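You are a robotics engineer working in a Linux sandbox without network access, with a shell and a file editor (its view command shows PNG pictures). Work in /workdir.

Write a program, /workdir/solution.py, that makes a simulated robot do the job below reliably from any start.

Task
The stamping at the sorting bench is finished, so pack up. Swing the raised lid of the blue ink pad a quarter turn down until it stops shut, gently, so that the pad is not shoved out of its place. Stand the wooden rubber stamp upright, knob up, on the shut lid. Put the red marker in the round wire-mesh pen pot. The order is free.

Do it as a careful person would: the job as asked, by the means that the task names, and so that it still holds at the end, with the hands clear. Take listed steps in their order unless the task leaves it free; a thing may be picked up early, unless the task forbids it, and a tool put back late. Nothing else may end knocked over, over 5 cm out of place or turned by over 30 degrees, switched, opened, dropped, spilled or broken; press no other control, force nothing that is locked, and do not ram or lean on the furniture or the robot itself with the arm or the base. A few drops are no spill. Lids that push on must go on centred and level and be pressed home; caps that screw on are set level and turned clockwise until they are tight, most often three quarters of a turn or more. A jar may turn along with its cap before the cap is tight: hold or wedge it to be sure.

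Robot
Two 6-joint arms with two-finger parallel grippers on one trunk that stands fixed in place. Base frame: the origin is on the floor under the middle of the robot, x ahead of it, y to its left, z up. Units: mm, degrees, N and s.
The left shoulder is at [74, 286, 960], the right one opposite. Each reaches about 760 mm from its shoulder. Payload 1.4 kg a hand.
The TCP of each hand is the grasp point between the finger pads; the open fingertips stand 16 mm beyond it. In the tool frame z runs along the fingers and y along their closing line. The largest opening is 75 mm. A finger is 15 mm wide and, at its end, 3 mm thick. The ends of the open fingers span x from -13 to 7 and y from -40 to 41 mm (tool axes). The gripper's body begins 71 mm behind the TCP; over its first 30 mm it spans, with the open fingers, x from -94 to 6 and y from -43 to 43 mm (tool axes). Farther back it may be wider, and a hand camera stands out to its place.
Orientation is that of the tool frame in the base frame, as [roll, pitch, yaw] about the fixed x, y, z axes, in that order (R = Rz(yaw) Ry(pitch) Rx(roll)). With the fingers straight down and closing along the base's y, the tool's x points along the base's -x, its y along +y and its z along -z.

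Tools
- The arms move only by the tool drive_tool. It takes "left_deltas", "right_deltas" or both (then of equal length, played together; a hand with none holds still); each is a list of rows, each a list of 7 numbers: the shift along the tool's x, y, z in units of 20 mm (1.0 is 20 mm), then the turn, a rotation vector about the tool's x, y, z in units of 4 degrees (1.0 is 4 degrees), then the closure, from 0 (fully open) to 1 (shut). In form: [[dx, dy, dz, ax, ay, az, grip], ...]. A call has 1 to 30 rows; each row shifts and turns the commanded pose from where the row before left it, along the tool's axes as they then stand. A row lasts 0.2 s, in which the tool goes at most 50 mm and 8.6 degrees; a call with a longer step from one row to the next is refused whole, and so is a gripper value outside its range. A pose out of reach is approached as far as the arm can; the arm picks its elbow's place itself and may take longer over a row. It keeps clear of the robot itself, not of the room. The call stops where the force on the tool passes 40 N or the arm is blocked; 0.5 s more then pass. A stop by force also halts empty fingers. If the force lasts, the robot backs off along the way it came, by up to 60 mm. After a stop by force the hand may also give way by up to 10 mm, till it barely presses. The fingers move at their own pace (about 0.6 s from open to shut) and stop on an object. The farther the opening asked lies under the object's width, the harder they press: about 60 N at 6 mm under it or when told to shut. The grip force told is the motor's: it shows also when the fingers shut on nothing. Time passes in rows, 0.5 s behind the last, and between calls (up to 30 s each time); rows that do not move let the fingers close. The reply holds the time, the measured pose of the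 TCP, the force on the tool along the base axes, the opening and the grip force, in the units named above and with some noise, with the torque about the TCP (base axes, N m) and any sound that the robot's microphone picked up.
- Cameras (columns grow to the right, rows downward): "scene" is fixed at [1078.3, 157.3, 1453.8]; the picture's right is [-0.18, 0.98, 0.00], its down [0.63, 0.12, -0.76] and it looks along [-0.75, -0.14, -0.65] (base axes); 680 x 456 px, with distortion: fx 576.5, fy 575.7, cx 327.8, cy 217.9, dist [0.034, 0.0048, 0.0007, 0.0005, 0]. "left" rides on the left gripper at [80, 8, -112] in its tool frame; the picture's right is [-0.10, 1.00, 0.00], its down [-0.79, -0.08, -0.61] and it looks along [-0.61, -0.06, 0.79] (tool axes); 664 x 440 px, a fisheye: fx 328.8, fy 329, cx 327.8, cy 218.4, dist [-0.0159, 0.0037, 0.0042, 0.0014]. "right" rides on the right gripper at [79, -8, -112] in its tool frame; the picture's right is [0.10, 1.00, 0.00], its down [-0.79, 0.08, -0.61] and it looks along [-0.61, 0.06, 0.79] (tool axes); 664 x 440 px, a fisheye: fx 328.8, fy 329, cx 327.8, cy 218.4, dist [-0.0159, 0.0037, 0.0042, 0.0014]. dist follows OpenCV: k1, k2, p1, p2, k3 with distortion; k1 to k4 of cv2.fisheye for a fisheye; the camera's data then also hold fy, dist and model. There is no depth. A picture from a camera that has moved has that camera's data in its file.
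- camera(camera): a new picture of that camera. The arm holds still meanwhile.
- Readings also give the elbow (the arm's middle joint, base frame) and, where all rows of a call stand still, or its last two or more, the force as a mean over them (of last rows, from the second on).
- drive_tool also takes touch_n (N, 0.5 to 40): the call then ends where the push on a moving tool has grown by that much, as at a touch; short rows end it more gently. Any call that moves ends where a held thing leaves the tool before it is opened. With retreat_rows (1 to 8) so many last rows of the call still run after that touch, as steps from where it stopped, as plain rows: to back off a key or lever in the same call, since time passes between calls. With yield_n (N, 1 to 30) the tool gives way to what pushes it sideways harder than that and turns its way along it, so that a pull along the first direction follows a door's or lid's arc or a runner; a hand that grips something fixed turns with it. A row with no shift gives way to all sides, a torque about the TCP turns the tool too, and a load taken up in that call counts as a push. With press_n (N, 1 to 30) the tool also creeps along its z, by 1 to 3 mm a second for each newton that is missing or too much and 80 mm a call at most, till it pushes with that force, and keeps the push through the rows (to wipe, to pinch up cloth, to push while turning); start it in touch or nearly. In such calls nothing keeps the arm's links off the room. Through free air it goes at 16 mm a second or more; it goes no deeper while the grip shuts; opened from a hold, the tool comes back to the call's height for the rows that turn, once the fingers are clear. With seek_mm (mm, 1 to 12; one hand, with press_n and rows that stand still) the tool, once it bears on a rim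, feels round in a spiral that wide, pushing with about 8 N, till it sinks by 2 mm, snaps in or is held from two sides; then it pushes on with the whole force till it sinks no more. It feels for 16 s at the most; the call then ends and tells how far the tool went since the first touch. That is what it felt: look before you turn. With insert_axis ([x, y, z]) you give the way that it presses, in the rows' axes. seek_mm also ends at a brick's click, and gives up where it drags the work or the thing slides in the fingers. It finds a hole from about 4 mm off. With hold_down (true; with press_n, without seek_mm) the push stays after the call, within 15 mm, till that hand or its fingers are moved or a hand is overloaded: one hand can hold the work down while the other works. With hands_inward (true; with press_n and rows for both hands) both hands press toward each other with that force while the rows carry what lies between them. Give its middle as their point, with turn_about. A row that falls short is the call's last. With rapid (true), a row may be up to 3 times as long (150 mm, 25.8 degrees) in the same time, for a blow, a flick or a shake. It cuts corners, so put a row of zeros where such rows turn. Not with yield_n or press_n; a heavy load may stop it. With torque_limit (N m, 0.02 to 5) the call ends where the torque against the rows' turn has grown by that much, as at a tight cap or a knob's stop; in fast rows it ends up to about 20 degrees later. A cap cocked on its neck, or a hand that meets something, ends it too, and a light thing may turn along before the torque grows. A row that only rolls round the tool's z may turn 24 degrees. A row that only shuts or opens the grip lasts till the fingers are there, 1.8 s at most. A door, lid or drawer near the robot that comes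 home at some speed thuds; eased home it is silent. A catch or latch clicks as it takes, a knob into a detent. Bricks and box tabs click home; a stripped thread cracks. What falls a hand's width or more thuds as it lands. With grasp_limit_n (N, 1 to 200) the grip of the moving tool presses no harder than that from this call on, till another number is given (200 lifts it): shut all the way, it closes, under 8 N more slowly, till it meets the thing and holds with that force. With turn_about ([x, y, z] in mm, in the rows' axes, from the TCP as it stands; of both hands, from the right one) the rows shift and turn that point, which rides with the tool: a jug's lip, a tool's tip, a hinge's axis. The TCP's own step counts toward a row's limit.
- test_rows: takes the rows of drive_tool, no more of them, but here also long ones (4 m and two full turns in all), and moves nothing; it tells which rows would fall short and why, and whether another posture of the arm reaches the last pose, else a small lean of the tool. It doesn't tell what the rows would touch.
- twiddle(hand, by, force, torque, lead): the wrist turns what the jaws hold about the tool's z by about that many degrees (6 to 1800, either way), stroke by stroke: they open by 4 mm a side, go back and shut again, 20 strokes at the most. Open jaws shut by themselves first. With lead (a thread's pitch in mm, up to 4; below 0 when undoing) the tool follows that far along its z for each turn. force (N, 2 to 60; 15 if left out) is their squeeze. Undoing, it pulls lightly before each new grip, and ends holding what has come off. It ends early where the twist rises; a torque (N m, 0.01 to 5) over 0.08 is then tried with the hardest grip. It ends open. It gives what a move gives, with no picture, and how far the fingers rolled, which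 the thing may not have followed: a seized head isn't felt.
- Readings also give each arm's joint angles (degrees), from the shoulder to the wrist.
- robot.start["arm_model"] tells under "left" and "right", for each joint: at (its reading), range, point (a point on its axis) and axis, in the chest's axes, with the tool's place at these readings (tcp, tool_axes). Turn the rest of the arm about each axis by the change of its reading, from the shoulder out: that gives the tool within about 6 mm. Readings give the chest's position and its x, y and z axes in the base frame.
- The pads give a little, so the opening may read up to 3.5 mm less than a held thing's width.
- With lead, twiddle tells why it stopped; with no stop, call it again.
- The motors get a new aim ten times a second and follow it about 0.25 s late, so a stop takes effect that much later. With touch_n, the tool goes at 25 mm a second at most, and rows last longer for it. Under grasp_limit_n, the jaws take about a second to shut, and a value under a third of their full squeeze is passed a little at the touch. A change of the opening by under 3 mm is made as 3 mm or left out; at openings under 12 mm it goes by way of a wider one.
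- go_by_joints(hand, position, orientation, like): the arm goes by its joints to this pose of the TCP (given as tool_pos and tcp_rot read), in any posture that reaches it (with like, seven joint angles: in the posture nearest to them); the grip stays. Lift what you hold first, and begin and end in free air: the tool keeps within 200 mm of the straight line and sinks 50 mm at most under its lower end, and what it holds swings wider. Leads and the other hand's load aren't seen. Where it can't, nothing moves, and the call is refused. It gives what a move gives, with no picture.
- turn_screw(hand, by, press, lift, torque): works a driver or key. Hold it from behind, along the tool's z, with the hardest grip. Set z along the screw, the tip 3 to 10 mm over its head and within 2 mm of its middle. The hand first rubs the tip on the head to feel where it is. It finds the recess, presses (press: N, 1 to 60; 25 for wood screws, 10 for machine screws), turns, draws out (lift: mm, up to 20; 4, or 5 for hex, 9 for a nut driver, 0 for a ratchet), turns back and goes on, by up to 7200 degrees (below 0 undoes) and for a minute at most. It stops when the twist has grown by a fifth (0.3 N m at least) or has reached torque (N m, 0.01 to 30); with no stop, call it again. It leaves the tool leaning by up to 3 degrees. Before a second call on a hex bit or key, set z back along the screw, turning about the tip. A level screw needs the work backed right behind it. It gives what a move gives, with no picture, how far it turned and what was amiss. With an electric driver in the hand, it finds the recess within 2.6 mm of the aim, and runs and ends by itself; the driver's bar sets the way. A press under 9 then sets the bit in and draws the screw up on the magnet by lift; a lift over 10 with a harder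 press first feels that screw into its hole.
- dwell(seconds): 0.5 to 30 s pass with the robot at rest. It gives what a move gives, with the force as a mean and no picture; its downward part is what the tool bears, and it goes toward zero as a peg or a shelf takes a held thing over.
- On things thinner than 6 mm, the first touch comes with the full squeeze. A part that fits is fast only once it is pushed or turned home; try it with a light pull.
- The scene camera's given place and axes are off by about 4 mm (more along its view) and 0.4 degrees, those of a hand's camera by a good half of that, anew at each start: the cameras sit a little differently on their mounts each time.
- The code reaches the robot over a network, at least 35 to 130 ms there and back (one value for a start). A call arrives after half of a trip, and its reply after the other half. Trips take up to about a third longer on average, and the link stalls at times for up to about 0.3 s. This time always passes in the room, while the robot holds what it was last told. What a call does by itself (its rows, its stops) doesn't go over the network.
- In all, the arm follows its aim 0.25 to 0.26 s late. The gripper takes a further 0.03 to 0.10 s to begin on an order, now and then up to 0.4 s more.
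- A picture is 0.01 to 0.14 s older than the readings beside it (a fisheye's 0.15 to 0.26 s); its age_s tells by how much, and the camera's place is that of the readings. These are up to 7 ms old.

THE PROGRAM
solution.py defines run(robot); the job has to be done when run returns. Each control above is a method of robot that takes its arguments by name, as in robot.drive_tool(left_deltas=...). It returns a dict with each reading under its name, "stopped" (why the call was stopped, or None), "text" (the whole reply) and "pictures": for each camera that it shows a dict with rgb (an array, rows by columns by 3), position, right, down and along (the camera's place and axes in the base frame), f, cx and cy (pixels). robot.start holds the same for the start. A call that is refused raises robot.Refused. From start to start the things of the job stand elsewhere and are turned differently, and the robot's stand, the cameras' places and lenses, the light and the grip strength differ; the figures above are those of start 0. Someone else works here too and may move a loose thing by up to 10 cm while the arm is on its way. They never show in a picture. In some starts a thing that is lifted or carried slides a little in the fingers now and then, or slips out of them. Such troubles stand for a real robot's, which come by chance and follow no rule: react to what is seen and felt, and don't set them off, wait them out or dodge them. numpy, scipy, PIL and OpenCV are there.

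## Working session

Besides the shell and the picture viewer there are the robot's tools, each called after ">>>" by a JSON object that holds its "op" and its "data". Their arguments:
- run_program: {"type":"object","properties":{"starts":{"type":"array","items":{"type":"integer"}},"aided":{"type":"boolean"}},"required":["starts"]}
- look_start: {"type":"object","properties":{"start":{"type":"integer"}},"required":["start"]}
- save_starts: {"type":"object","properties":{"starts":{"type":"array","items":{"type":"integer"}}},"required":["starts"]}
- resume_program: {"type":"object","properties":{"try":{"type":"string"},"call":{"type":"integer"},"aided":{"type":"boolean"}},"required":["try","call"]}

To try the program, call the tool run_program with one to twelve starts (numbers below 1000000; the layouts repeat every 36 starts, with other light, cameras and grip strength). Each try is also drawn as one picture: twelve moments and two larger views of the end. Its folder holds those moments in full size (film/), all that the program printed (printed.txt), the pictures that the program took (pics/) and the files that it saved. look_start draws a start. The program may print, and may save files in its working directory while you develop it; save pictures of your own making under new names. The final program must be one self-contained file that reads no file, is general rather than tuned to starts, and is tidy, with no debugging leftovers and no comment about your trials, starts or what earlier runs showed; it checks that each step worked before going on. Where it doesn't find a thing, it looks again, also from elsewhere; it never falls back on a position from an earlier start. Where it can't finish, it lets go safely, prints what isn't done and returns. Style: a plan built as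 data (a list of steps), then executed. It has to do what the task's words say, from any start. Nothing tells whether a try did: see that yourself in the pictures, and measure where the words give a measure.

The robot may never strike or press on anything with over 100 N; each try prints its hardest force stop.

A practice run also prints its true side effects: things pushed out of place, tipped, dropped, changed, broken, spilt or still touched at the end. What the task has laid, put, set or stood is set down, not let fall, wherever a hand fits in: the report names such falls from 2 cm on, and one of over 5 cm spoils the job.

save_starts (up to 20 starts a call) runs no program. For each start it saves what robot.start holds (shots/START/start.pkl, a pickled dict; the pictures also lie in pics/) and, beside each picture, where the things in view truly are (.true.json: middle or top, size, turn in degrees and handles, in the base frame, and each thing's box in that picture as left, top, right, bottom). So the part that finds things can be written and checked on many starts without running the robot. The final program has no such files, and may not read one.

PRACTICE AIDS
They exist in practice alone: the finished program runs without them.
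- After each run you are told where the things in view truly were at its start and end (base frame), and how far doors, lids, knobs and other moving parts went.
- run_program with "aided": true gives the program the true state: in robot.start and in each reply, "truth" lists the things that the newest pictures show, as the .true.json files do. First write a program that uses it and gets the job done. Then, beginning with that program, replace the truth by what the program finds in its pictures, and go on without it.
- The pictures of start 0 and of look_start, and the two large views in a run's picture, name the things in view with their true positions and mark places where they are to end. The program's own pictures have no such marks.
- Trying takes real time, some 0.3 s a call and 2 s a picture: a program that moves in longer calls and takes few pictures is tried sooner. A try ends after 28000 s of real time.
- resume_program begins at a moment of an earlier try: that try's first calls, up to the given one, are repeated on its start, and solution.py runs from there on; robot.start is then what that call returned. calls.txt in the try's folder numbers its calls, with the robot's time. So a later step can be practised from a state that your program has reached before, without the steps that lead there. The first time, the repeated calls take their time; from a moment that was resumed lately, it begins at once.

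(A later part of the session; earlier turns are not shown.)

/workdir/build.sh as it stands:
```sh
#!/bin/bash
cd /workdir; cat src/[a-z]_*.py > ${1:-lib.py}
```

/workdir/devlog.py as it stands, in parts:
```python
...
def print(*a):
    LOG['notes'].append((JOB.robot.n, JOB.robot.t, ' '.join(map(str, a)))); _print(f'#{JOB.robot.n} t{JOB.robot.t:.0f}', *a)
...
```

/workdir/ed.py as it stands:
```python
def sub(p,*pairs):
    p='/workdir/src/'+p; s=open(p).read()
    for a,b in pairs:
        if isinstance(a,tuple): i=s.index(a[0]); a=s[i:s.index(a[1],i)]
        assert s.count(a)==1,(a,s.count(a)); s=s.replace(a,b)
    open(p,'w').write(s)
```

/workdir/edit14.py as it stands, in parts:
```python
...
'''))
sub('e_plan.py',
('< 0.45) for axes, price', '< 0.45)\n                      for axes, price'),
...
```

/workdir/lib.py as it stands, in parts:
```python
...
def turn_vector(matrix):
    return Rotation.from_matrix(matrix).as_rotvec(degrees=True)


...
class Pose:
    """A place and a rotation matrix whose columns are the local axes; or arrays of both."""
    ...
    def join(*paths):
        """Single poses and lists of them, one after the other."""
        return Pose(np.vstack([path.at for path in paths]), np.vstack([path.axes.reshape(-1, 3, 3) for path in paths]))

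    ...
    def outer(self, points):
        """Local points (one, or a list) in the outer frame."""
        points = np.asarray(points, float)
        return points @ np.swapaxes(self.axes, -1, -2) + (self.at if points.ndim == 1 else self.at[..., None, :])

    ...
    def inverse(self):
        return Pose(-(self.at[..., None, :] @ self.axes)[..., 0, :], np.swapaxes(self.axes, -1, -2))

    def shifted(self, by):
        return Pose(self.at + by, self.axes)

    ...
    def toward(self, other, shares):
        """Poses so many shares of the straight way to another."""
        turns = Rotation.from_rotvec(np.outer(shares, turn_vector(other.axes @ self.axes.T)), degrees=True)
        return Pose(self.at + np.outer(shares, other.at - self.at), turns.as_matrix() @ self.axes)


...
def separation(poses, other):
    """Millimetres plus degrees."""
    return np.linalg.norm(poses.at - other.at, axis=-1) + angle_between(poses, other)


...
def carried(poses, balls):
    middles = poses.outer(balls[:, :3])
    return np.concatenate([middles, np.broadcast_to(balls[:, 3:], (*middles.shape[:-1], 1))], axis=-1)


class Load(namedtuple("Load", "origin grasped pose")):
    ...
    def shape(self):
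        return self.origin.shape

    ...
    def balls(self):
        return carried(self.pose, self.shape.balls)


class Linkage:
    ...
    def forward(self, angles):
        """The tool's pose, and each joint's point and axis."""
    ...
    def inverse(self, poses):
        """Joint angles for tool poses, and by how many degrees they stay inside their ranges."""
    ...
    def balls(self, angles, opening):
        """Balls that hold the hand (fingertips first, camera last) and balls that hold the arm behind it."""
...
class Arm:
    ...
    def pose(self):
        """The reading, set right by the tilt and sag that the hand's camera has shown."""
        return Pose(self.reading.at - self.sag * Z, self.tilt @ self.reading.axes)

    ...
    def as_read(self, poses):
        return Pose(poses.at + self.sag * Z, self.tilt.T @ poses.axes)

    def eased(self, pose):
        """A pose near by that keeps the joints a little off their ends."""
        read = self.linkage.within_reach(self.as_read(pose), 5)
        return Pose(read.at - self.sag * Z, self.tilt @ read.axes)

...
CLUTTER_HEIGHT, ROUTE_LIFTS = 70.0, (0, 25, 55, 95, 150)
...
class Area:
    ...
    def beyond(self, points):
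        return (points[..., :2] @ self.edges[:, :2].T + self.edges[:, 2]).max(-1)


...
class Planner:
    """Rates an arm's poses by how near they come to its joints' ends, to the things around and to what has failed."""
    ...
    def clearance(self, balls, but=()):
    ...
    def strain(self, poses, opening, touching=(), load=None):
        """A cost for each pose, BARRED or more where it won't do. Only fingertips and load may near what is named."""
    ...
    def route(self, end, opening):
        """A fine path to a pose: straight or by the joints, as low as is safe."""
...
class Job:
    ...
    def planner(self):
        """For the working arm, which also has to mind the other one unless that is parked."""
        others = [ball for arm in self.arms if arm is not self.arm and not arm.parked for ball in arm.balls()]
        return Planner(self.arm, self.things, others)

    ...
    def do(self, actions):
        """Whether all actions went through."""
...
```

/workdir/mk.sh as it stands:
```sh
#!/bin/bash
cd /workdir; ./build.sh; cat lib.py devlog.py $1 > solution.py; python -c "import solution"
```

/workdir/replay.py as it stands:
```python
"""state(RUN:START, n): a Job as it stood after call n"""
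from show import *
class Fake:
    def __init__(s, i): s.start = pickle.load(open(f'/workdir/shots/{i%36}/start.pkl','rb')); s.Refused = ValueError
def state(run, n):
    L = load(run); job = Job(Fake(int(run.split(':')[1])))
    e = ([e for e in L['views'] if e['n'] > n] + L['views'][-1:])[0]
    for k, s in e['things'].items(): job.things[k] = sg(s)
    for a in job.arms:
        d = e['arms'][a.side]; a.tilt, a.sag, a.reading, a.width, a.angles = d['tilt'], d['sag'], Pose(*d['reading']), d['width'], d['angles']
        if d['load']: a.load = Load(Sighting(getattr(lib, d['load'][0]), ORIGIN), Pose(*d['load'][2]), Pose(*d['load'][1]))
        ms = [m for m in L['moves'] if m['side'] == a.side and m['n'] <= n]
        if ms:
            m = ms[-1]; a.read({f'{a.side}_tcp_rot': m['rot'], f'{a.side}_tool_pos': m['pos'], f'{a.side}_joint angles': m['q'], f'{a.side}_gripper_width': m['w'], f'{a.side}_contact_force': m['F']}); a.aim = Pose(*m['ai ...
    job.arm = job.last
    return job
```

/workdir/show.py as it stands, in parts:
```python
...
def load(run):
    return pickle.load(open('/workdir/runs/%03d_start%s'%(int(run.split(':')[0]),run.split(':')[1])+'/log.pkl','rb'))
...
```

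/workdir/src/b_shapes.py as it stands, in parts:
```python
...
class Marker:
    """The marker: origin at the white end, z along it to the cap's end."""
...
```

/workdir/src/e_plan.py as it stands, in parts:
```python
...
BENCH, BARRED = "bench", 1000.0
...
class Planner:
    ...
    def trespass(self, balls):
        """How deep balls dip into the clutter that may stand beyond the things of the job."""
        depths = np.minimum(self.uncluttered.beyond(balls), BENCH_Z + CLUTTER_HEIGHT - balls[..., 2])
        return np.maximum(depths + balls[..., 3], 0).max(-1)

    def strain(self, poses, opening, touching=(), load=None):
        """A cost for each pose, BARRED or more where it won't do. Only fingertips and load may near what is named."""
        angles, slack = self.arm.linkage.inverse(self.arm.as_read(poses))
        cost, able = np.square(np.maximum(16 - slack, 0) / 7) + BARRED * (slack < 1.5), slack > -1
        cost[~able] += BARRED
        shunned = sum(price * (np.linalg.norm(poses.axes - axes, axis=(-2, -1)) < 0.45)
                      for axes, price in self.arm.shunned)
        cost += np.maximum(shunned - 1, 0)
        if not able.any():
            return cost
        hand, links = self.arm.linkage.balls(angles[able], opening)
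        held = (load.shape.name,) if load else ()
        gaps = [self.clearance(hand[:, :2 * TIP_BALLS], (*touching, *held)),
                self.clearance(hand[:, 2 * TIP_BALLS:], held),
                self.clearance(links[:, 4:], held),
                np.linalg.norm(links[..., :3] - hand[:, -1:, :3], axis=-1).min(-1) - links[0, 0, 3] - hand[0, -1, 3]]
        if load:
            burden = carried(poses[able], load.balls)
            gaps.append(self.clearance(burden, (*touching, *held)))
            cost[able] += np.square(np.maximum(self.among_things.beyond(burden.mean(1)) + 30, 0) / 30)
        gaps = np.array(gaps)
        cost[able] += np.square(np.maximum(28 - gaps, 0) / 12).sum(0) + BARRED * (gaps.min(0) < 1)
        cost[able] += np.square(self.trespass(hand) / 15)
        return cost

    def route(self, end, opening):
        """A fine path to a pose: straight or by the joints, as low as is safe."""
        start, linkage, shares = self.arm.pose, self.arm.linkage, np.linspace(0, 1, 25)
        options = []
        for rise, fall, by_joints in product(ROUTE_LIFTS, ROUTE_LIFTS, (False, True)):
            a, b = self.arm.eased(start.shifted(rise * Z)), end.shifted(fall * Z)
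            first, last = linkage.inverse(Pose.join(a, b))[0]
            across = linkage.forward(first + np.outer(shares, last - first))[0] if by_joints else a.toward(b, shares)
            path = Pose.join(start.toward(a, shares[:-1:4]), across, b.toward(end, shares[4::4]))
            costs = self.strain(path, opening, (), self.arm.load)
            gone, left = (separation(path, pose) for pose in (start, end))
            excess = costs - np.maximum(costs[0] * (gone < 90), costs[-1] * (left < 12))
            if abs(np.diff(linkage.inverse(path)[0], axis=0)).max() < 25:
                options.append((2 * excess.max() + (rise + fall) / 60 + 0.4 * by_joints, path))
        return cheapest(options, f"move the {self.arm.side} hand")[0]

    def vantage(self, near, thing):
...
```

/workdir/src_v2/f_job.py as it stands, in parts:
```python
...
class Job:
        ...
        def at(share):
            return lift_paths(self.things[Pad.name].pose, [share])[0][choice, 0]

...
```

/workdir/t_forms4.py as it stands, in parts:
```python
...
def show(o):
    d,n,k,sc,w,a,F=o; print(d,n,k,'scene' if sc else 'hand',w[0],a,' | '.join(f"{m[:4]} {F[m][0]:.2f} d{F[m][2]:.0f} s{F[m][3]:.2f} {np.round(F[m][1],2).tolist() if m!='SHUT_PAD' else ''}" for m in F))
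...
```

View /workdir/v/s.png

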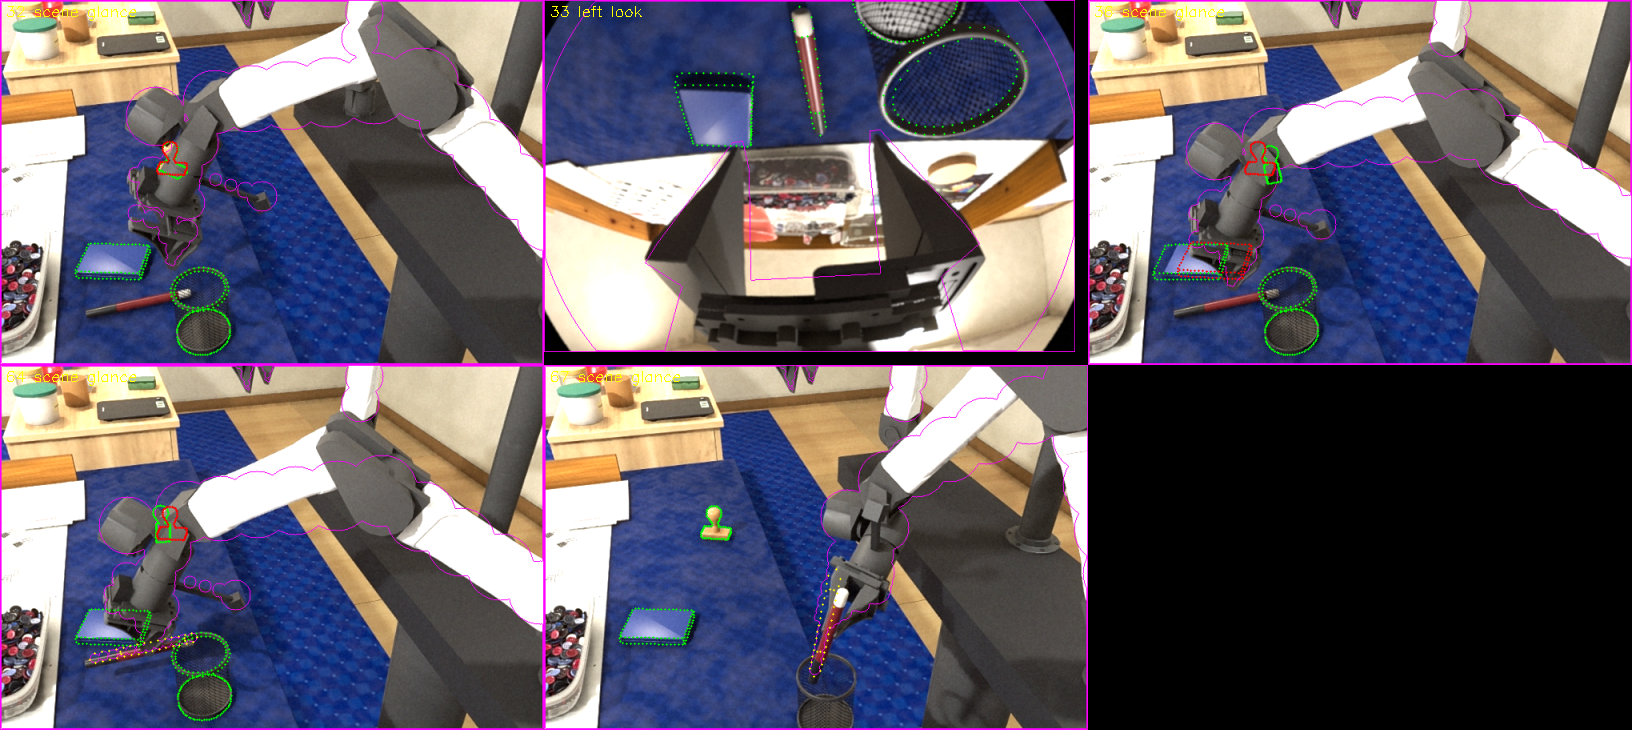

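```bash
cd /workdir && export OMP_NUM_THREADS=1 OPENBLAS_NUM_THREADS=1 && cat devlog.py | head -80; cat > t_tmp.py <<'E'
from replay import *
L=load('087:2100')
job=state('087:2100',63)
arm=job.arm
print(arm.side, arm.pose.at, arm.sag, turn_vector(arm.tilt), arm.aim.at, arm.reading.at)
m={m['n']:m for m in L['moves']}
end=Pose(*m[66]['aim']); end=Pose(end.at-arm.sag*Z, arm.tilt@end.axes)
pl=job.planner()
path=pl.route(end, 13)
b=carried(path, arm.load.balls)
cl=pl.clearance(b,(Marker.name,))
c=pl.strain(path,13,(),arm.load)
for i in range(len(path.at)):
    print(i, path.at[i].round(0), b[i,0,:3].round(0), b[i,-1,:3].round(0), round(cl[i],1), round(c[i],1))
print(m[65]['rows'], m[65]['aim'][0], m[66]['aim'][0])
E
python3 t_tmp.py; grep -n "class Pot" -A32 src/b_shapes.py; grep -n "class Marker" -A22 src/b_shapes.py; ls runs/087*2100*/ runs/087*2100*/film
```

```text
# ======== development only
import pickle, time, traceback, sys
LOG = dict(views=[], moves=[], notes=[])
def _pp(p): return (np.array(p.at), np.array(p.axes))
def _sn(shape): return [k for k in 'OPEN_PAD LEANING_PAD FLAT_PAD SHUT_PAD MARKER POT FULL_POT STAMP STAMP_ON_LID STAMP_ON_SIDE STAMP_ON_END'.split() if globals()[k] is shape][0]
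def _where(): return [f.name for f in traceback.extract_stack() if f.name in Job.__dict__ or f.name in ('lower', 'settle', 'grip')]
def _sg(s): return s and (_sn(s.shape), _pp(s.pose), s.score, s.tilt, s.sag)
class _Spy:
    def __init__(s, robot):
        s.robot, s.start, s.Refused, s.n, s.t = robot, robot.start, robot.Refused, 0, 0
        if len(s.start['pictures']) < 3: s.start = dict(s.start, pictures={c: s.camera(camera=c)['pictures'][c] for c in ('left', 'right', 'scene')})
    def camera(s, **k):
        s.n += 1; r = s.robot.camera(**k); s.last = r; s.t = r.get('t', s.t); return r
    def drive_tool(s, **k):
        s.n += 1; r = s.robot.drive_tool(**k); s.t = r['t']
        side = 'left' if 'left_deltas' in k else 'right'
        a = [x for x in JOB.arms if x.side == side][0]; aim = a.aim
        for row in k[side + '_deltas']: aim = aim @ Pose(np.array(row[:3]) * 20, Rotation.from_rotvec(np.array(row[3:6]) * 4, degrees=True).as_matrix())
        LOG['moves'].append(dict(n=s.n, t=r['t'], side=side, aim=_pp(aim), rows=len(k[side + '_deltas']), pos=r[side + '_tool_pos'], rot=r[side + '_tcp_rot'], F=r[side + '_contact_force'], T=r[side + '_wrist_torque'],
            w=r[side + '_gripper_width'], g=r[side + '_grasp_force'], q=r[side + '_joint angles'], stopped=r['stopped'], where=_where(),
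            extra={k: v for k, v in r.items() if not k.startswith(('left_', 'right_', 'right joints', 'left joints', 'chest')) and k not in ('text', 't', 'stopped', 'truth', 'pictures')}))
        return r
    def __getattr__(s, n): return getattr(s.robot, n)
_init = Job.__init__
def _i(self, robot):
    global JOB; JOB = self; _init(self, robot)
Job.__init__ = _i
_view = Job.view
def _v(self, arm=None):
    v = _view(self, arm)
    p = dict(v.picture); p['rgb'] = cv2.imencode('.png', np.asarray(p['rgb'], np.uint8))[1]
    v.entry = dict(n=self.robot.n, t=self.robot.t, cam=arm.side if arm else 'scene', picture=p, tcp=v.tcp, camera=_pp(v.camera), likeliest=v.likeliest, blind=np.packbits(v.blind), truth=self.robot.last.get('truth'), finds=[], notes=[],
        arms={a.side: dict(reading=_pp(a.reading), pose=_pp(a.pose), tilt=a.tilt, sag=a.sag, width=a.width, angles=a.angles, load=a.load and (_sn(a.load.shape), _pp(a.load.pose), _pp(a.load.grasped))) for a in self.arms},
        things={n: _sg(s) for n, s in self.things.items()}, where=_where())
    LOG['views'].append(v.entry); return v
Job.view = _v
def _wrap(name):
    f = getattr(View, name)
    def w(self, *a):
        r = f(self, *a)
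        if hasattr(self, 'entry'):
            if name == 'area': self.entry['notes'].append(f'area {r:.0f}')
            else:
                old = a[0] if name == 'find_again' else None
                self.entry['finds'].append(dict(kind=name, old=_sg(old), new=_sg(r[0] if name == 'find_any' and r else r or None), camera=_pp(self.camera), tcp=self.tcp, share=old and self.share_seen(old.shape, old.pose), offset=old and r and r.offset(old), all=self._all)); 
        self._all = []
        return r
    setattr(View, name, w)
for _n in ('find_again', 'find_any', 'area'): _wrap(_n)
_find = View.find
def _f(self, *a):
    r = _find(self, *a); self._all = getattr(self, '_all', []) + [_sg(x) for x in r]; return r
View.find = _f
_settle = Arm.settle
def settle(self, target, within):
    try: _settle(self, target, within)
    finally: LOG.setdefault('settle', []).append((JOB.robot.n, _where(), self.pose.at - target.at, angle_between(self.pose, target)))
Arm.settle = settle
_lower = Arm.lower
def lower(self, *a, **k):
    r = _lower(self, *a, **k); LOG.setdefault('lower', []).append((JOB.robot.n, _where(), self.load and self.load.shape.name, r)); return r
Arm.lower = lower
_print = print
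def print(*a):
    LOG['notes'].append((JOB.robot.n, JOB.robot.t, ' '.join(map(str, a)))); _print(f'#{JOB.robot.n} t{JOB.robot.t:.0f}', *a)
_run = run
def run(robot):
    try: _run(_Spy(robot))
    except Exception: traceback.print_exc(file=sys.stdout)
    finally: pickle.dump(LOG, open('log.pkl', 'wb'))
left [550.4         11.4        781.64604619] 2.453953806265616 [ 4.61875357  1.48117916 -0.01371389] [554.32987024   7.92082938 796.52031101] [550.4  11.4 784.1]
0 [550.  11. 782.] [485.  13. 773.] [635.  11. 769.] 28.7 0.2
1 [550.  11. 791.] [485.  13. 783.] [635.  11. 778.] 28.7 0.0
2 [550.  11. 800.] [485.  13. 792.] [635.  11. 787.] 28.7 0.0
3 [550.  11. 809.] [485.  13. 801.] [635.  11. 796.] 28.7 0.0
4 [550.  11. 818.] [485.  13. 810.] [635.  11. 805.] 28.7 0.0
5 [550.  11. 827.] [485.  13. 819.] [635.  11. 814.] 28.7 0.0
6 [550.  11. 837.] [485.  13. 828.] [635.  10. 824.] 30.2 0.1
7 [542.  18. 839.] [476.  25. 832.] [626.  13. 825.] 20.8 0.4
8 [534.  26. 842.] [469.  37. 836.] [617.  16. 828.] 14.7 1.2
9 [525.  33. 846.] [461.  49. 841.] [608.  19. 830.] 14.2 1.3
10 [517.  41. 851.] [454.  61. 848.] [599.  22. 832.] 17.4 0.8
11 [509.  48. 855.] [448.  73. 855.] [589.  26. 834.] 20.5 0.5
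12 [501.  56. 861.] [441.  85. 863.] [579.  31. 837.] 23.6 0.1
13 [493.  64. 867.] [436.  96. 872.] [569.  35. 839.] 26.4 0.0
14 [486.  72. 873.] [431. 107. 882.] [559.  40. 842.] 28.4 0.0
15 [478.  80. 879.] [426. 118. 893.] [549.  46. 844.] 29.3 0.0
16 [471.  87. 886.] [421. 127. 904.] [539.  52. 847.] 29.0 0.0
17 [464.  95. 894.] [417. 136. 916.] [528.  58. 850.] 27.2 0.0
18 [457. 102. 901.] [414. 145. 927.] [518.  65. 853.] 27.4 0.0
19 [450. 109. 909.] [411. 152. 940.] [508.  72. 857.] 30.5 0.0
20 [444. 115. 917.] [407. 158. 952.] [497.  80. 860.] 33.9 0.0
21 [437. 122. 924.] [405. 163. 964.] [487.  88. 864.] 37.5 0.0
22 [431. 128. 932.] [402. 168. 976.] [477.  96. 867.] 41.2 0.0
23 [425. 133. 940.] [399. 171. 988.] [467. 105. 871.] 45.2 0.0
24 [418. 138. 947.] [397. 174. 999.] [457. 113. 875.] 49.3 0.1
25 [412. 143. 955.] [ 394.  175. 1010.] [448. 123. 880.] 54.0 0.2
26 [406. 148. 962.] [ 392.  176. 1020.] [438. 132. 884.] 61.1 0.4
27 [400. 152. 969.] [ 389.  176. 1030.] [429. 141. 889.] 70.3 0.7
28 [394. 156. 975.] [ 386.  175. 1038.] [420. 151. 894.] 80.9 1.0
29 [388. 160. 981.] [ 383.  173. 1046.] [411. 161. 899.] 92.4 1.3
30 [382. 163. 987.] [ 379.  171. 1053.] [403. 171. 904.] 104.6 1.7
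31 [382. 163. 978.] [ 379.  171. 1043.] [403. 171. 895.] 97.8 1.7
32 [382. 163. 968.] [ 379.  171. 1034.] [403. 171. 886.] 91.4 1.7
33 [382. 163. 959.] [ 379.  171. 1025.] [403. 171. 876.] 85.4 1.7
34 [382. 163. 950.] [ 379.  171. 1016.] [403. 171. 867.] 79.9 1.7
35 [382. 163. 941.] [ 379.  171. 1007.] [403. 171. 858.] 75.2 1.7
36 [382. 163. 932.] [379. 171. 998.] [403. 171. 849.] 71.2 1.7
30 [426.67062196 123.10998998 908.97658946] [382.01637397 163.4837534  934.20315172]
182:class Pot:
183-    """The pen pot: origin under its middle."""
184-    name = "pen pot"
185-    RADIUS, HEIGHT = 40.0, 98.0
186-    rest, key_spot, key_colour, span, yaws, fair = ORIGIN, 2 * Z, GREY, RADIUS, np.zeros(1), 0.32
187-
188-    def __init__(self, *contents):
189-        self.solids = [Post((0, 0, 0), self.RADIUS + 1, self.HEIGHT), *contents]
190-
191-    def template(self, eye, step):
192-        rim, rim_tangents = ring(self.RADIUS - 1.5, self.HEIGHT - 2, 2 * step)
193-        across = 2.4 * unit(np.cross(rim_tangents, rim - eye))
194-        foot, foot_tangents = ring(self.RADIUS, 1.5, step)
195-        foot[foot @ eye < self.RADIUS ** 2, 2] = 8
196-        points, tangents = [rim + across, rim - across, foot], [rim_tangents, rim_tangents, foot_tangents]
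197-        return Template(np.vstack(points), np.vstack(tangents), *painted(
198-            (GREY, rim[::max(1, len(rim) // 10)]), (GREY, ring(30, 2, 20)[0]), (CLOTH, ring(52, 0, 32)[0])))
199-
200-
201-SHUT_PAD, OPEN_PAD, FLAT_PAD = PAD_FORMS = Pad(0.0, LID, 0.48), Pad(85.0, TIN, 0.42), Pad(180.0, LID, 0.40)
202-LEANING_PAD = Pad(73.0, TIN, 0.42)
203-MARKER, POT, FULL_POT = Marker(), Pot(), Pot(Post(Pot.HEIGHT * Z, 68, 70))
204-STAMP, STAMP_ON_LID = Stamp(ORIGIN, 0.36), Stamp(Pose(Pad.TOP * Z), 0.36)
205-STAMP_ON_SIDE = Stamp(Pose([0, 20, 16], turn(X, 90)), 0.39)
206-STAMP_ON_END = Stamp(Pose([-20, 0, 35], turn(Y, 108.5)), 0.43)
157:class Marker:
158-    """The marker: origin at the white end, z along it to the cap's end."""
159-    name = "red marker"
160-    LENGTH, RADIUS, BARREL = 164.5, 7.0, (20.0, 118.5)
161-    rest = Pose(np.array([-LENGTH / 2, 0, RADIUS]), turn(Y, 90))
162-    key_spot, key_colour, span, yaws, fair = LENGTH / 2 * Z, RED, LENGTH / 2, np.arange(0, 360, 5.0), 0.38
163-    solids = [Post((0, 0, 0), RADIUS + 1, LENGTH)]
164-    balls = np.array([[0, 0, z, 8] for z in np.linspace(7, LENGTH - 7, 12)])
165-
166-    def template(self, eye, step):
167-        side = unit(np.cross(Z, eye))
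168-        front = np.cross(side, Z) * self.RADIUS
169-
170-        def along(low, high, offsets, gap):
171-            return np.array([z * Z + offset * side for z in spaced(low, high, gap) for offset in offsets])
172-
173-        sides = along(2, self.LENGTH - 2, (-self.RADIUS, self.RADIUS), 3 * step)
174-        bands = [z * Z + front + offset * side for z in self.BARREL for offset in (-2, 2)]
175-        ends = [z * Z + front * np.sign((eye[2] - z) * (1 if z else -1)) * -0.8 for z in (0, self.LENGTH)]
176-        tangents = [Z] * len(sides) + [side] * (len(bands) + len(ends))
177-        return Template(np.vstack([sides, bands, ends]), np.array(tangents), *painted(
178-            (WHITE, along(2, 14, (-2, 2), 6) + front), (RED, along(*self.BARREL, (-4, 4), 17) + 0.8 * front),
179-            (GREY, along(122, self.LENGTH, (-3, 3), 14) + 0.9 * front), (CLOTH, along(0, self.LENGTH, (-14, 14), 55))))
runs/087_start2100/:
calls.txt
film
film.png
log.pkl
pics
printed.txt
solution.py

runs/087_start2100/film:
00_0s.png
01_26s.png
02_46s.png
03_68s.png
04_86s.png
05_112s.png
06_130s.png
07_161s.png
08_183s.png
09_207s.png
10_245s.png
11_264s.png
```

```bash
cd /workdir && export OMP_NUM_THREADS=1 OPENBLAS_NUM_THREADS=1 && sed -n 63,67p runs/087_start2100/calls.txt | cut -c1-400; cat > t_tmp.py <<'E'
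from replay import *
L=load('087:2100')
job=state('087:2100',63)
arm=job.arm
m={m['n']:m for m in L['moves']}
e=[e for e in L['views'] if e['n']==64][0]
end=Pose(*m[66]['aim']); end=Pose(end.at-arm.sag*Z, arm.tilt@end.axes)
pl=job.planner()
start, linkage, shares = arm.pose, arm.linkage, np.linspace(0, 1, 25)
opts=[]
for rise, fall, by_joints in product(ROUTE_LIFTS, ROUTE_LIFTS, (False, True)):
    a, b = arm.eased(start.shifted(rise * Z)), end.shifted(fall * Z)
    first, last = linkage.inverse(Pose.join(a, b))[0]
    across = linkage.forward(first + np.outer(shares, last - first))[0] if by_joints else a.toward(b, shares)
    path = Pose.join(start.toward(a, shares[:-1:4]), across, b.toward(end, shares[4::4]))
    costs = pl.strain(path, 13, (), arm.load)
    gone, left = (separation(path, pose) for pose in (start, end))
    excess = costs - np.maximum(costs[0] * (gone < 90), costs[-1] * (left < 12))
    cl=pl.clearance(carried(path, arm.load.balls),(Marker.name,))
    opts.append((round(2 * excess.max() + (rise + fall) / 60 + 0.4 * by_joints,2), rise, fall, by_joints, round(cl.min(),1), round(linkage.inverse(arm.as_read(path))[1].min(),1), path.at[np.argmin(np.hypot(*(path.at[:,:2]-[427,123]).T))].round()))
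for o in sorted(opts,key=lambda o:o[0])[:16]: print(o)
print(linkage.inverse(arm.as_read(Pose.join(start,end))), linkage.range)
E
python3 t_tmp.py; python3 - <<'E'
from PIL import Image
a=Image.open('/workdir/runs/087_start2100/film/06_130s.png'); print(a.size); a.save('/workdir/v/s.png')
E
```

```text
63 122.2 s drive_tool
64 122.2 s camera
65 130.5 s drive_tool
66 133.6 s drive_tool
67 133.7 s camera
(5.67, 55, 55, True, 14.2, 13.5, array([431., 128., 932.]))
(5.89, 95, 25, True, 28.5, 6.8, array([431., 126., 926.]))
(6.23, 55, 25, False, 15.7, 5.0, array([424., 125., 927.]))
(6.34, 55, 95, True, 18.0, 13.5, array([429., 129., 963.]))
(6.39, 95, 55, True, 28.7, 6.8, array([429., 128., 952.]))
(6.71, 95, 0, True, 9.5, 6.8, array([433., 125., 905.]))
(6.93, 55, 25, True, 8.7, 13.5, array([432., 126., 908.]))
(7.05, 95, 95, True, 28.7, 6.8, array([433., 125., 977.]))
(7.27, 55, 150, True, 22.5, 13.5, array([ 428.,  130., 1002.]))
(7.97, 95, 150, True, 28.7, 6.8, array([ 431.,  128., 1017.]))
(8.17, 55, 55, False, 22.9, 3.5, array([424., 125., 949.]))
(9.15, 25, 95, False, 7.1, 5.8, array([424., 125., 972.]))
(10.18, 55, 0, False, 2.2, 6.1, array([424., 125., 908.]))
(10.38, 150, 0, True, 19.3, 2.5, array([431., 127., 916.]))
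(10.62, 25, 150, False, 9.7, 2.3, array([ 424.,  125., 1013.]))
(10.8, 150, 25, True, 28.1, 2.5, array([429., 129., 937.]))
(array([[ 32.47649551,  61.92166091,  57.38623194,  34.18549507,
        103.99071304,  28.46824703],
       [ 51.77718118,  24.43976702, 118.63160465,  40.16899057,
        154.58452219, -74.56516826]]), array([20.24094854, 15.41547781])) [[-148.  173.]
 [ -88.  118.]
 [   2.  175.]
 [ -88.   88.]
 [  10.  170.]
 [-118.  118.]]
(640, 400)
```

View /workdir/v/s.png

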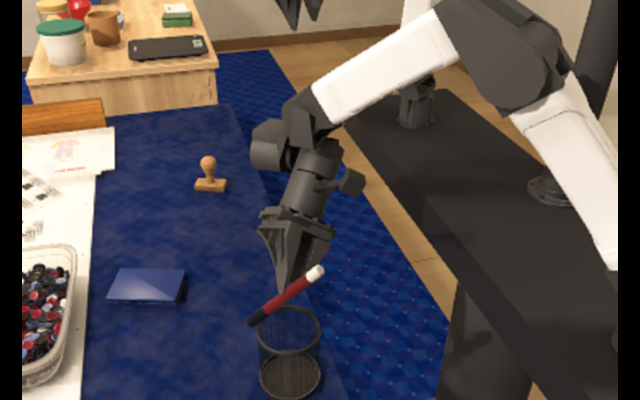

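```bash
cd /workdir && export OMP_NUM_THREADS=1 OPENBLAS_NUM_THREADS=1 && cat show.py | head -30; ls runs | awk -F_ '{print $1}' | uniq -c | tail -14; cat > t_route.py <<'E'
"""Replans every logged travel; tells the least gaps away from the ends."""
from replay import *
import glob, functools, replay, show
replay.load = functools.lru_cache(2)(show.load)
def gaps_of(pl, path, opening):
    arm=pl.arm; angles,slack=arm.linkage.inverse(arm.as_read(path))
    hand,links=arm.linkage.balls(angles,opening); held=(arm.load.shape.name,) if arm.load else ()
    g=[pl.clearance(hand,held), pl.clearance(links[:,4:],held)]
    g.append(pl.clearance(carried(path,arm.load.balls),held) if arm.load else g[0]*0+999)
    return np.array(g), slack
out=[]
for pre in sys.argv[2:]:
  for d in sorted(glob.glob(f'runs/{pre}_start*')):
    run=pre+':'+d.split('start')[1]
    try: L=replay.load(run)
    except Exception: continue
    ms=L['moves']; i=0
    while i<len(ms):
        if ms[i]['where'][-1]!='travel': i+=1; continue
        j=i
        while ms[j]['rows']==30 and j+1<len(ms) and ms[j+1]['where']==ms[i]['where'] and ms[j+1]['n']==ms[j]['n']+1: j+=1
        try:
            job=state(run, ms[i]['n']-1) if i else None
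        except AttributeError:
            job=None
        if job is None: i=j+1; continue
        arm=job.arm=[a for a in job.arms if a.side==ms[i]['side']][0]
        e=([e for e in L['views'] if e['n']>ms[i]['n']-1]+L['views'][-1:])[0]
        if arm.load: arm.load=arm.load._replace(origin=arm.load.origin._replace(pose=arm.pose@arm.load.pose))
        end=Pose(*ms[j]['aim']); end=Pose(end.at-arm.sag*Z, arm.tilt@end.axes)
        opening=max(ms[j]['w'],arm.width)
        pl=Planner(arm, job.things)
        try:
            path=pl.route(end,opening)
            g,slack=gaps_of(pl,path,opening)
            gone,left=(separation(path,p) for p in (arm.pose,end))
            gm=g.min(0); 
            allowed=np.minimum(np.where(gone<90,gm[0],99),np.where(np.hypot(*(path.at-end.at)[:,:2].T)<1,gm[-1],99))
            k=np.argmin(np.where(gm<allowed-1,gm,999))
            out.append((run,ms[i]['n'],'/'.join(ms[i]['where'][-3:]),bool(arm.load),gm[k] if gm[k]<allowed[k]-1 else 99,g[:,k].argmin(),gm[0],gm[-1],slack.min(),path.at[:,2].max()-max(path.at[0,2],path.at[-1,2])))
        except Setback as s: out.append((run,ms[i]['n'],'none',bool(arm.load),-1,0,0,0,0,0))
        i=j+1
pickle.dump(out,open(f'v/route_{sys.argv[1]}.pkl','wb'))
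g=np.array([o[4] for o in out]); print(len(out), [(t,int((g<t).sum())) for t in (0,8,12,16,20,24)], 'slack<4', sum(o[8]<4 for o in out),'mean rise',np.mean([o[9] for o in out]).round())
for o in sorted(out,key=lambda o:o[4])[:25]: print(*[round(x,1) if isinstance(x,float) else x for x in o])
E
./build.sh; time python3 t_route.py old 087 084 083
```

```text
"""show.py RUN:START moves [from to] | views [n,...] [scale] | finds"""
from dev import *
import glob, lib
def load(run):
    return pickle.load(open('/workdir/runs/%03d_start%s'%(int(run.split(':')[0]),run.split(':')[1])+'/log.pkl','rb'))
def pic(e):
    p=dict(e['picture']); p['rgb']=cv2.imdecode(p['rgb'],1); return p
def blind(e,p): return np.unpackbits(e['blind'])[:p['rgb'].shape[0]*p['rgb'].shape[1]].reshape(p['rgb'].shape[:2]).astype(bool)
def mkview(e,mask=True):
    p=pic(e); v=View(p)
    if 'camera' in e: v.camera=Pose(*e['camera']); v.likeliest=e['likeliest']
    v.tcp=e['tcp']
    if mask: v.blind=blind(e,p)
    return v
def sg(x): return x and Sighting(getattr(lib,x[0]),Pose(*x[1]),*x[2:])
def seen_pose(tcp,s):
    """pose in the frame of the view's (uncorrected) camera"""
    if tcp is None: return s.pose
    return Pose(tcp+s.tilt.T@(s.pose.at+s.sag*Z-tcp),s.tilt.T@s.pose.axes)
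def render(e,gain=1.3,marks=True):
    p=pic(e); im=np.clip(p['rgb'][:,:,::-1]*gain,0,255).astype(np.uint8).copy()
    if not marks: return im
    cs,_=cv2.findContours(blind(e,p).astype(np.uint8),cv2.RETR_LIST,cv2.CHAIN_APPROX_NONE); cv2.drawContours(im,cs,-1,(255,0,255),1)
    def dots(v,sh,pose,col):
        t=sh.template(pose.inner(v.camera.at),3.5)
        for a,b in zip(*v.project(pose.outer(t.points))): cv2.circle(im,(int(round(a)),int(round(b))),1,col,-1)
    for f in e['finds']:
        v=Lens(p,Pose(*f['camera']))
        if f['new']: s=sg(f['new']); dots(v,s.shape,seen_pose(f['tcp'],s),(0,255,0))
        elif f['old']: s=sg(f['old']); dots(v,s.shape,s.pose,(0,0,255))
     12 074
     12 075
      6 076
      1 077
      1 078
      1 079
      1 080
      1 081
      1 082
      1 083
      1 084
      6 085
      4 086
     12 087Traceback (most recent call last):
  File "/workdir/t_route.py", line 19, in <module>
    if ms[i]['where'][-1]!='travel': i+=1; continue
       ~~~~~~~~~~~~~~^^^^
IndexError: list index out of range

real	1m0.322s
user	0m58.657s
sys	0m0.525s
```

```bash
cd /workdir && export OMP_NUM_THREADS=1 OPENBLAS_NUM_THREADS=1 && sed -i "s/if ms\[i\]\['where'\]\[-1\]!='travel'/if ms[i]['where'][-1:]!=['travel']/" t_route.py && time python3 t_route.py old 087 075 074
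```

```text
716 [(0, 0), (8, 4), (12, 5), (16, 9), (20, 23), (24, 73)] slack<4 11 mean rise 2.0
087:2100 65 set_down/face/travel True 2.2 2 22.7 71.2 6.1 0.0
074:98 57 set_down/face/travel True 2.6 2 47.4 44.7 2.9 0.0
075:2007 58 set_down/face/travel True 3.7 2 37.3 90.3 18.0 0.0
075:2003 60 set_down/face/travel True 5.5 2 36.5 73.7 7.2 0.0
087:2111 57 set_down/face/travel True 10.7 2 36.8 70.5 9.1 0.0
074:2097 61 set_down/face/travel True 14.5 2 48.1 78.3 10.8 0.0
074:1014 98 check_marker/overlook/travel False 14.5 0 21.9 45.6 11.5 0.3
075:2003 97 check_marker/overlook/travel False 14.5 0 27.5 42.3 13.6 8.0
074:98 95 check_marker/overlook/travel False 15.0 0 -4.1 38.6 5.0 22.3
074:98 126 do/set_down/travel True 16.0 0 29.8 23.0 5.7 25.0
087:2110 66 set_down/face/travel True 17.1 2 38.8 49.3 10.8 0.0
074:2037 60 do/set_down/travel True 18.1 2 60.8 23.0 11.9 0.0
074:1014 61 set_down/face/travel True 18.4 2 44.6 58.6 5.5 0.0
075:2001 64 do/set_down/travel True 18.5 2 70.4 23.0 11.5 0.0
087:2107 104 check_marker/overlook/travel False 18.5 0 24.5 48.6 9.0 0.3
087:2110 104 check_marker/overlook/travel False 18.7 0 21.7 42.8 8.3 25.0
074:1007 64 do/set_down/travel True 19.0 2 55.9 23.0 13.3 0.0
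075:2002 56 set_down/face/travel True 19.1 2 45.5 49.4 8.8 0.0
087:2106 60 set_down/face/travel True 19.2 2 41.6 83.2 1.6 0.0
074:1007 99 check_marker/overlook/travel False 19.2 0 17.2 46.7 9.1 23.0
075:2065 128 do/overlook/travel False 19.3 0 56.0 31.3 14.6 23.8
087:2109 85 do/set_down/travel True 19.8 2 64.5 23.0 11.6 0.0
074:2037 94 check_marker/overlook/travel False 19.9 0 24.6 40.2 8.6 6.3
087:2100 100 check_marker/overlook/travel False 20.0 0 6.2 49.5 13.0 0.0
087:2109 118 check_marker/overlook/travel False 20.2 0 27.5 41.4 10.2 7.7
real	3m16.920s
user	3m7.681s
sys	0m1.957s
```

```bash
cd /workdir && export OMP_NUM_THREADS=1 OPENBLAS_NUM_THREADS=1 && cat > t_tmp.py <<'E'
from replay import *
for run,n in (('075:2007',58),('074:98',57),('075:2003',60),('087:2111',57),('087:2100',65)):
    L=load(run); job=state(run,n-1); m={m['n']:m for m in L['moves']}
    arm=job.arm=[a for a in job.arms if a.side==m[n]['side']][0]
    arm.load=arm.load._replace(origin=arm.load.origin._replace(pose=arm.pose@arm.load.pose))
    j=n
    while m[j]['rows']==30 and j+1 in m and m[j+1]['where']==m[n]['where']: j+=1
    end=Pose(*m[j]['aim']); end=Pose(end.at-arm.sag*Z, arm.tilt@end.axes)
    pl=Planner(arm,job.things)
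    start, linkage, shares = arm.pose, arm.linkage, np.linspace(0, 1, 25)
    opts=[]
    for rise, fall, by_joints in product(ROUTE_LIFTS, ROUTE_LIFTS, (False, True)):
        a, b = arm.eased(start.shifted(rise * Z)), end.shifted(fall * Z)
        first, last = linkage.inverse(Pose.join(a, b))[0]
        across = linkage.forward(first + np.outer(shares, last - first))[0] if by_joints else a.toward(b, shares)
        path = Pose.join(start.toward(a, shares[:-1:4]), across, b.toward(end, shares[4::4]))
        costs = pl.strain(path, 13, (), arm.load)
        gone, left = (separation(path, pose) for pose in (start, end))
        excess = costs - np.maximum(costs[0] * (gone < 90), costs[-1] * (left < 12))
        cl=pl.clearance(carried(path, arm.load.balls),(Marker.name,))
        k=excess.argmax()
        opts.append((round(2 * excess.max() + (rise + fall) / 60 + 0.4 * by_joints,2), rise, fall, by_joints, 'gap',round(cl.min(),1), 'slack',round(linkage.inverse(arm.as_read(path))[1].min(),1), 'k',k,round(costs[k],1),round(cl[k],1),round(pl.among_things.beyond(carried(path[k], arm.load.balls).mean(0)),1), round(abs(np.diff(linkage.inverse(path)[0], axis=0)).max())))
    print(run,n,start.at.round(),end.at.round(),round(costs[0],1),round(costs[-1],1), [m[i]['aim'][0].round() for i in range(n,j+1)])
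    for o in sorted(opts,key=lambda o:o[0])[:8]: print('   ',*o)
E
python3 t_tmp.py
```

```text
075:2007 58 [458.  11. 780.] [357. 189. 978.] 0.0 8.8 [array([377., 154., 964.]), array([357., 189., 984.])]
    16.14 95 0 False gap 3.7 slack 18.0 k 29 7.3 79.7 50.9 3
    17.05 150 0 False gap 23.3 slack 18.0 k 29 7.3 80.4 50.9 5
    19.58 95 25 False gap 18.7 slack 14.9 k 30 8.8 100.8 58.8 3
    20.5 150 25 False gap 37.3 slack 14.9 k 30 8.8 100.8 58.8 5
    20.89 150 25 True gap 5.3 slack 14.9 k 30 8.8 100.8 58.8 5
    21.78 55 55 False gap 8.2 slack 8.3 k 30 10.0 118.9 58.8 3
    22.44 95 55 False gap 33.0 slack 8.3 k 30 10.0 118.9 58.8 3
    23.36 150 55 False gap 37.3 slack 8.3 k 30 10.0 118.9 58.8 5
074:98 57 [452.  48. 786.] [246. 170. 979.] 0.0 13.0 [array([296., 141., 946.]), array([246., 170., 980.])]
    21.09 55 0 False gap 2.6 slack 2.9 k 29 10.1 60.9 44.4 5
    24.02 95 0 True gap 9.3 slack 2.9 k 29 11.0 54.0 50.5 4
    25.23 150 0 True gap 23.9 slack 2.9 k 29 11.2 54.5 49.4 12
    2013.5 95 0 False gap 14.2 slack 0.7 k 21 1006.0 17.6 -49.4 5
    2017.13 55 0 True gap -5.7 slack 2.9 k 19 1007.9 -5.7 -49.7 3
    2021.73 0 0 False gap -8.0 slack 2.9 k 24 1010.9 -8.0 -16.7 4
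    2022.13 25 0 False gap -8.0 slack 2.9 k 21 1010.9 -8.0 -49.4 5
    2030.55 25 0 True gap -8.0 slack 2.9 k 11 1014.9 -4.5 -109.5 3
075:2003 60 [512.   4. 781.] [326. 147. 977.] 0.0 5.7 [array([369., 108., 938.]), array([326., 147., 980.])]
    10.69 95 0 True gap 5.5 slack 7.2 k 29 4.4 58.4 32.4 6
    11.73 150 0 True gap 16.2 slack 2.5 k 29 4.4 59.3 32.7 9
    14.26 25 25 False gap 1.6 slack 5.9 k 22 6.7 1.6 -56.2 6
    14.99 55 25 True gap 9.3 slack 9.1 k 30 6.6 86.1 41.4 4
    15.66 95 25 True gap 25.1 slack 7.2 k 30 6.6 86.1 41.4 6
    16.57 150 25 True gap 36.5 slack 2.5 k 30 6.6 86.1 41.4 9
    19.57 0 55 False gap 9.2 slack 2.6 k 30 9.3 106.5 41.4 6
    19.99 25 55 False gap 19.8 slack 2.4 k 30 9.3 106.5 41.4 6
087:2111 57 [508.   6. 781.] [328. 173. 977.] 0.0 4.1 [array([374., 124., 943.]), array([328., 173., 981.])]
    7.65 95 0 True gap 10.7 slack 9.1 k 29 2.8 52.8 20.5 7
    9.4 25 25 True gap 4.7 slack 16.0 k 31 4.1 80.8 30.6 4
    9.5 55 25 False gap 11.6 slack 7.6 k 30 4.1 83.3 30.6 5
    9.64 150 0 True gap 19.0 slack 3.2 k 5 3.4 99.5 -112.6 9
    9.9 55 25 True gap 15.0 slack 16.0 k 31 4.1 80.8 30.6 4
    10.0 95 0 False gap 8.0 slack 1.6 k 11 4.2 69.5 -108.0 7
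    10.57 95 25 True gap 31.1 slack 9.1 k 31 4.1 80.8 30.6 7
    10.96 0 55 False gap 12.3 slack 9.2 k 30 5.0 104.2 30.6 5
087:2100 65 [550.  11. 782.] [382. 163. 932.] 0.2 5.8 [array([427., 123., 909.]), array([382., 163., 934.])]
    10.18 55 0 False gap 2.2 slack 6.1 k 19 4.6 2.2 -55.1 7
    10.93 95 0 True gap 9.5 slack 6.8 k 29 4.5 56.0 33.5 6
    11.93 150 0 True gap 19.3 slack 2.5 k 29 4.5 56.8 33.7 8
    13.02 25 55 False gap 2.8 slack 7.8 k 31 5.8 97.8 42.5 7
    13.02 55 25 False gap 15.7 slack 5.0 k 31 5.8 81.4 42.5 7
    13.42 55 25 True gap 8.7 slack 13.5 k 31 5.8 81.4 42.5 4
    13.52 55 55 False gap 22.9 slack 3.5 k 31 5.8 97.8 42.5 7
    13.69 25 95 False gap 7.1 slack 5.8 k 31 5.8 124.0 42.5 7
```

```bash
cd /workdir && export OMP_NUM_THREADS=1 OPENBLAS_NUM_THREADS=1 && rm -rf src_v8 && cp -r src src_v8 && python3 - <<'E'
from ed import sub
sub('e_plan.py',
('''    def strain(self, poses, opening, touching=(), load=None):
        """A cost for each pose, BARRED or more where it won't do. Only fingertips and load may near what is named."""
        angles, slack = self.arm.linkage.inverse(self.arm.as_read(poses))
        cost, able = np.square(np.maximum(16 - slack, 0) / 7) + BARRED * (slack < 1.5), slack > -1
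        cost[~able] += BARRED
        shunned = sum(price * (np.linalg.norm(poses.axes - axes, axis=(-2, -1)) < 0.45)
                      for axes, price in self.arm.shunned)
        cost += np.maximum(shunned - 1, 0)
        if not able.any():
            return cost
        hand, links = self.arm.linkage.balls(angles[able], opening)
        held = (load.shape.name,) if load else ()
''','''    def crowding(self, poses, opening, touching=(), load=None):
        """A cost for how near each pose comes to anything. Only fingertips and load may near what is named."""
        hand, links = self.arm.linkage.balls(self.arm.linkage.inverse(self.arm.as_read(poses))[0], opening)
        held = (load.shape.name,) if load else ()
'''),
('''        if load:
            burden = carried(poses[able], load.balls)
            gaps.append(self.clearance(burden, (*touching, *held)))
            cost[able] += np.square(np.maximum(self.among_things.beyond(burden.mean(1)) + 30, 0) / 30)
        gaps = np.array(gaps)
        cost[able] += np.square(np.maximum(28 - gaps, 0) / 12).sum(0) + BARRED * (gaps.min(0) < 1)
        cost[able] += np.square(self.trespass(hand) / 15)
        return cost
''','''        if load:
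            gaps.append(self.clearance(carried(poses, load.balls), (*touching, *held)))
        cost = np.square(np.maximum(28 - np.array(gaps), 0) / 12).sum(0) + np.square(self.trespass(hand) / 15)
        return cost + BARRED * (np.min(gaps, axis=0) < 1)

    def strain(self, poses, opening, touching=(), load=None):
        """The whole cost of each pose, BARRED or more where it won't do. A load is best kept over the bench."""
        slack = self.arm.linkage.inverse(self.arm.as_read(poses))[1]
        cost, able = np.square(np.maximum(16 - slack, 0) / 7) + BARRED * (slack < 1.5), slack > -1
        cost[~able] += BARRED
        shunned = sum(price * (np.linalg.norm(poses.axes - axes, axis=(-2, -1)) < 0.45)
                      for axes, price in self.arm.shunned)
        cost += np.maximum(shunned - 1, 0)
        if load:
            cost += np.square(np.maximum(self.among_things.beyond(carried(poses, load.balls).mean(-2)) + 30, 0) / 30)
        if able.any():
            cost[able] += self.crowding(poses[able], opening, touching, load)
        return cost
'''),
('''        """A fine path to a pose: straight or by the joints, as low as is safe."""
''','''        """A fine path to a pose: up, across (straight or by the joints) and down, as low as is safe.
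        On the way across the hand trails below its aim, so that part needs the most room."""
'''),
('''            if abs(np.diff(linkage.inverse(path)[0], axis=0)).max() < 25:
                options.append((2 * excess.max() + (rise + fall) / 60 + 0.4 * by_joints, path))
''','''            if abs(np.diff(linkage.inverse(path)[0], axis=0)).max() < 25:
                risk = min(self.crowding(across, opening, (), self.arm.load).max(), 10)
                options.append((2 * excess.max() + 12 * risk + (rise + fall) / 60 + 0.4 * by_joints, path))
'''))
E
./build.sh; time python3 t_route.py new 087 075 074
```

```text
716 [(0, 0), (8, 0), (12, 0), (16, 0), (20, 0), (24, 8)] slack<4 11 mean rise 5.0
074:2010 58 set_down/face/travel False 22.2 0 -7.0 74.8 12.4 0.0
075:2006 97 check_marker/overlook/travel False 22.5 0 11.9 51.1 5.0 23.4
087:2102 102 do/set_down/travel True 23.0 2 121.6 23.0 10.5 0.0
074:98 126 do/set_down/travel True 23.2 0 29.8 23.0 5.7 150.0
075:2007 58 set_down/face/travel True 23.3 2 37.3 90.3 18.0 0.0
074:98 61 do/set_down/travel True 23.7 2 42.4 22.7 3.1 21.8
075:2009 61 do/set_down/travel True 23.9 2 68.6 23.0 12.7 20.3
074:98 57 set_down/face/travel True 23.9 2 47.4 44.7 2.9 0.0
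075:2065 33 check_lid/overlook/travel False 24.3 0 12.0 60.1 17.5 96.5
087:2101 34 check_lid/overlook/travel False 24.5 0 1.3 60.9 16.5 103.1
075:2004 123 do/set_down/travel True 24.7 2 39.5 25.0 10.8 0.0
075:2012 86 check_marker/overlook/travel False 24.7 0 28.0 39.7 14.0 17.0
087:2100 131 do/set_down/travel True 24.9 2 39.6 25.0 10.1 0.0
074:1014 98 check_marker/overlook/travel False 24.9 0 21.9 45.6 7.4 25.0
075:2003 60 set_down/face/travel True 25.1 2 36.5 73.7 7.2 25.0
087:2111 94 check_marker/overlook/travel False 25.3 0 25.3 43.6 13.1 38.2
075:2002 56 set_down/face/travel True 25.6 2 45.5 49.4 8.8 0.0
087:2106 98 check_marker/overlook/travel False 25.8 0 22.7 40.2 7.0 25.0
075:2001 127 do/set_down/travel True 25.9 2 34.6 25.0 3.0 23.4
087:2110 109 pick/face/travel False 26.1 0 40.1 53.8 15.1 0.0
087:2106 34 pick/face/travel False 26.2 0 141.4 57.8 17.4 0.0
087:2107 132 set_down/face/travel True 26.2 2 58.2 28.4 17.6 0.0
075:2002 95 check_marker/overlook/travel False 26.4 0 22.1 40.4 7.4 25.0
087:2104 31 pick/face/travel False 26.5 0 139.7 58.1 18.0 0.0
075:2007 95 check_marker/overlook/travel False 26.5 0 25.9 42.5 15.2 37.1
real	4m44.672s
user	4m33.308s
sys	0m1.974s
```

```bash
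cd /workdir && ./mk.sh
```

```text
(no output)
```

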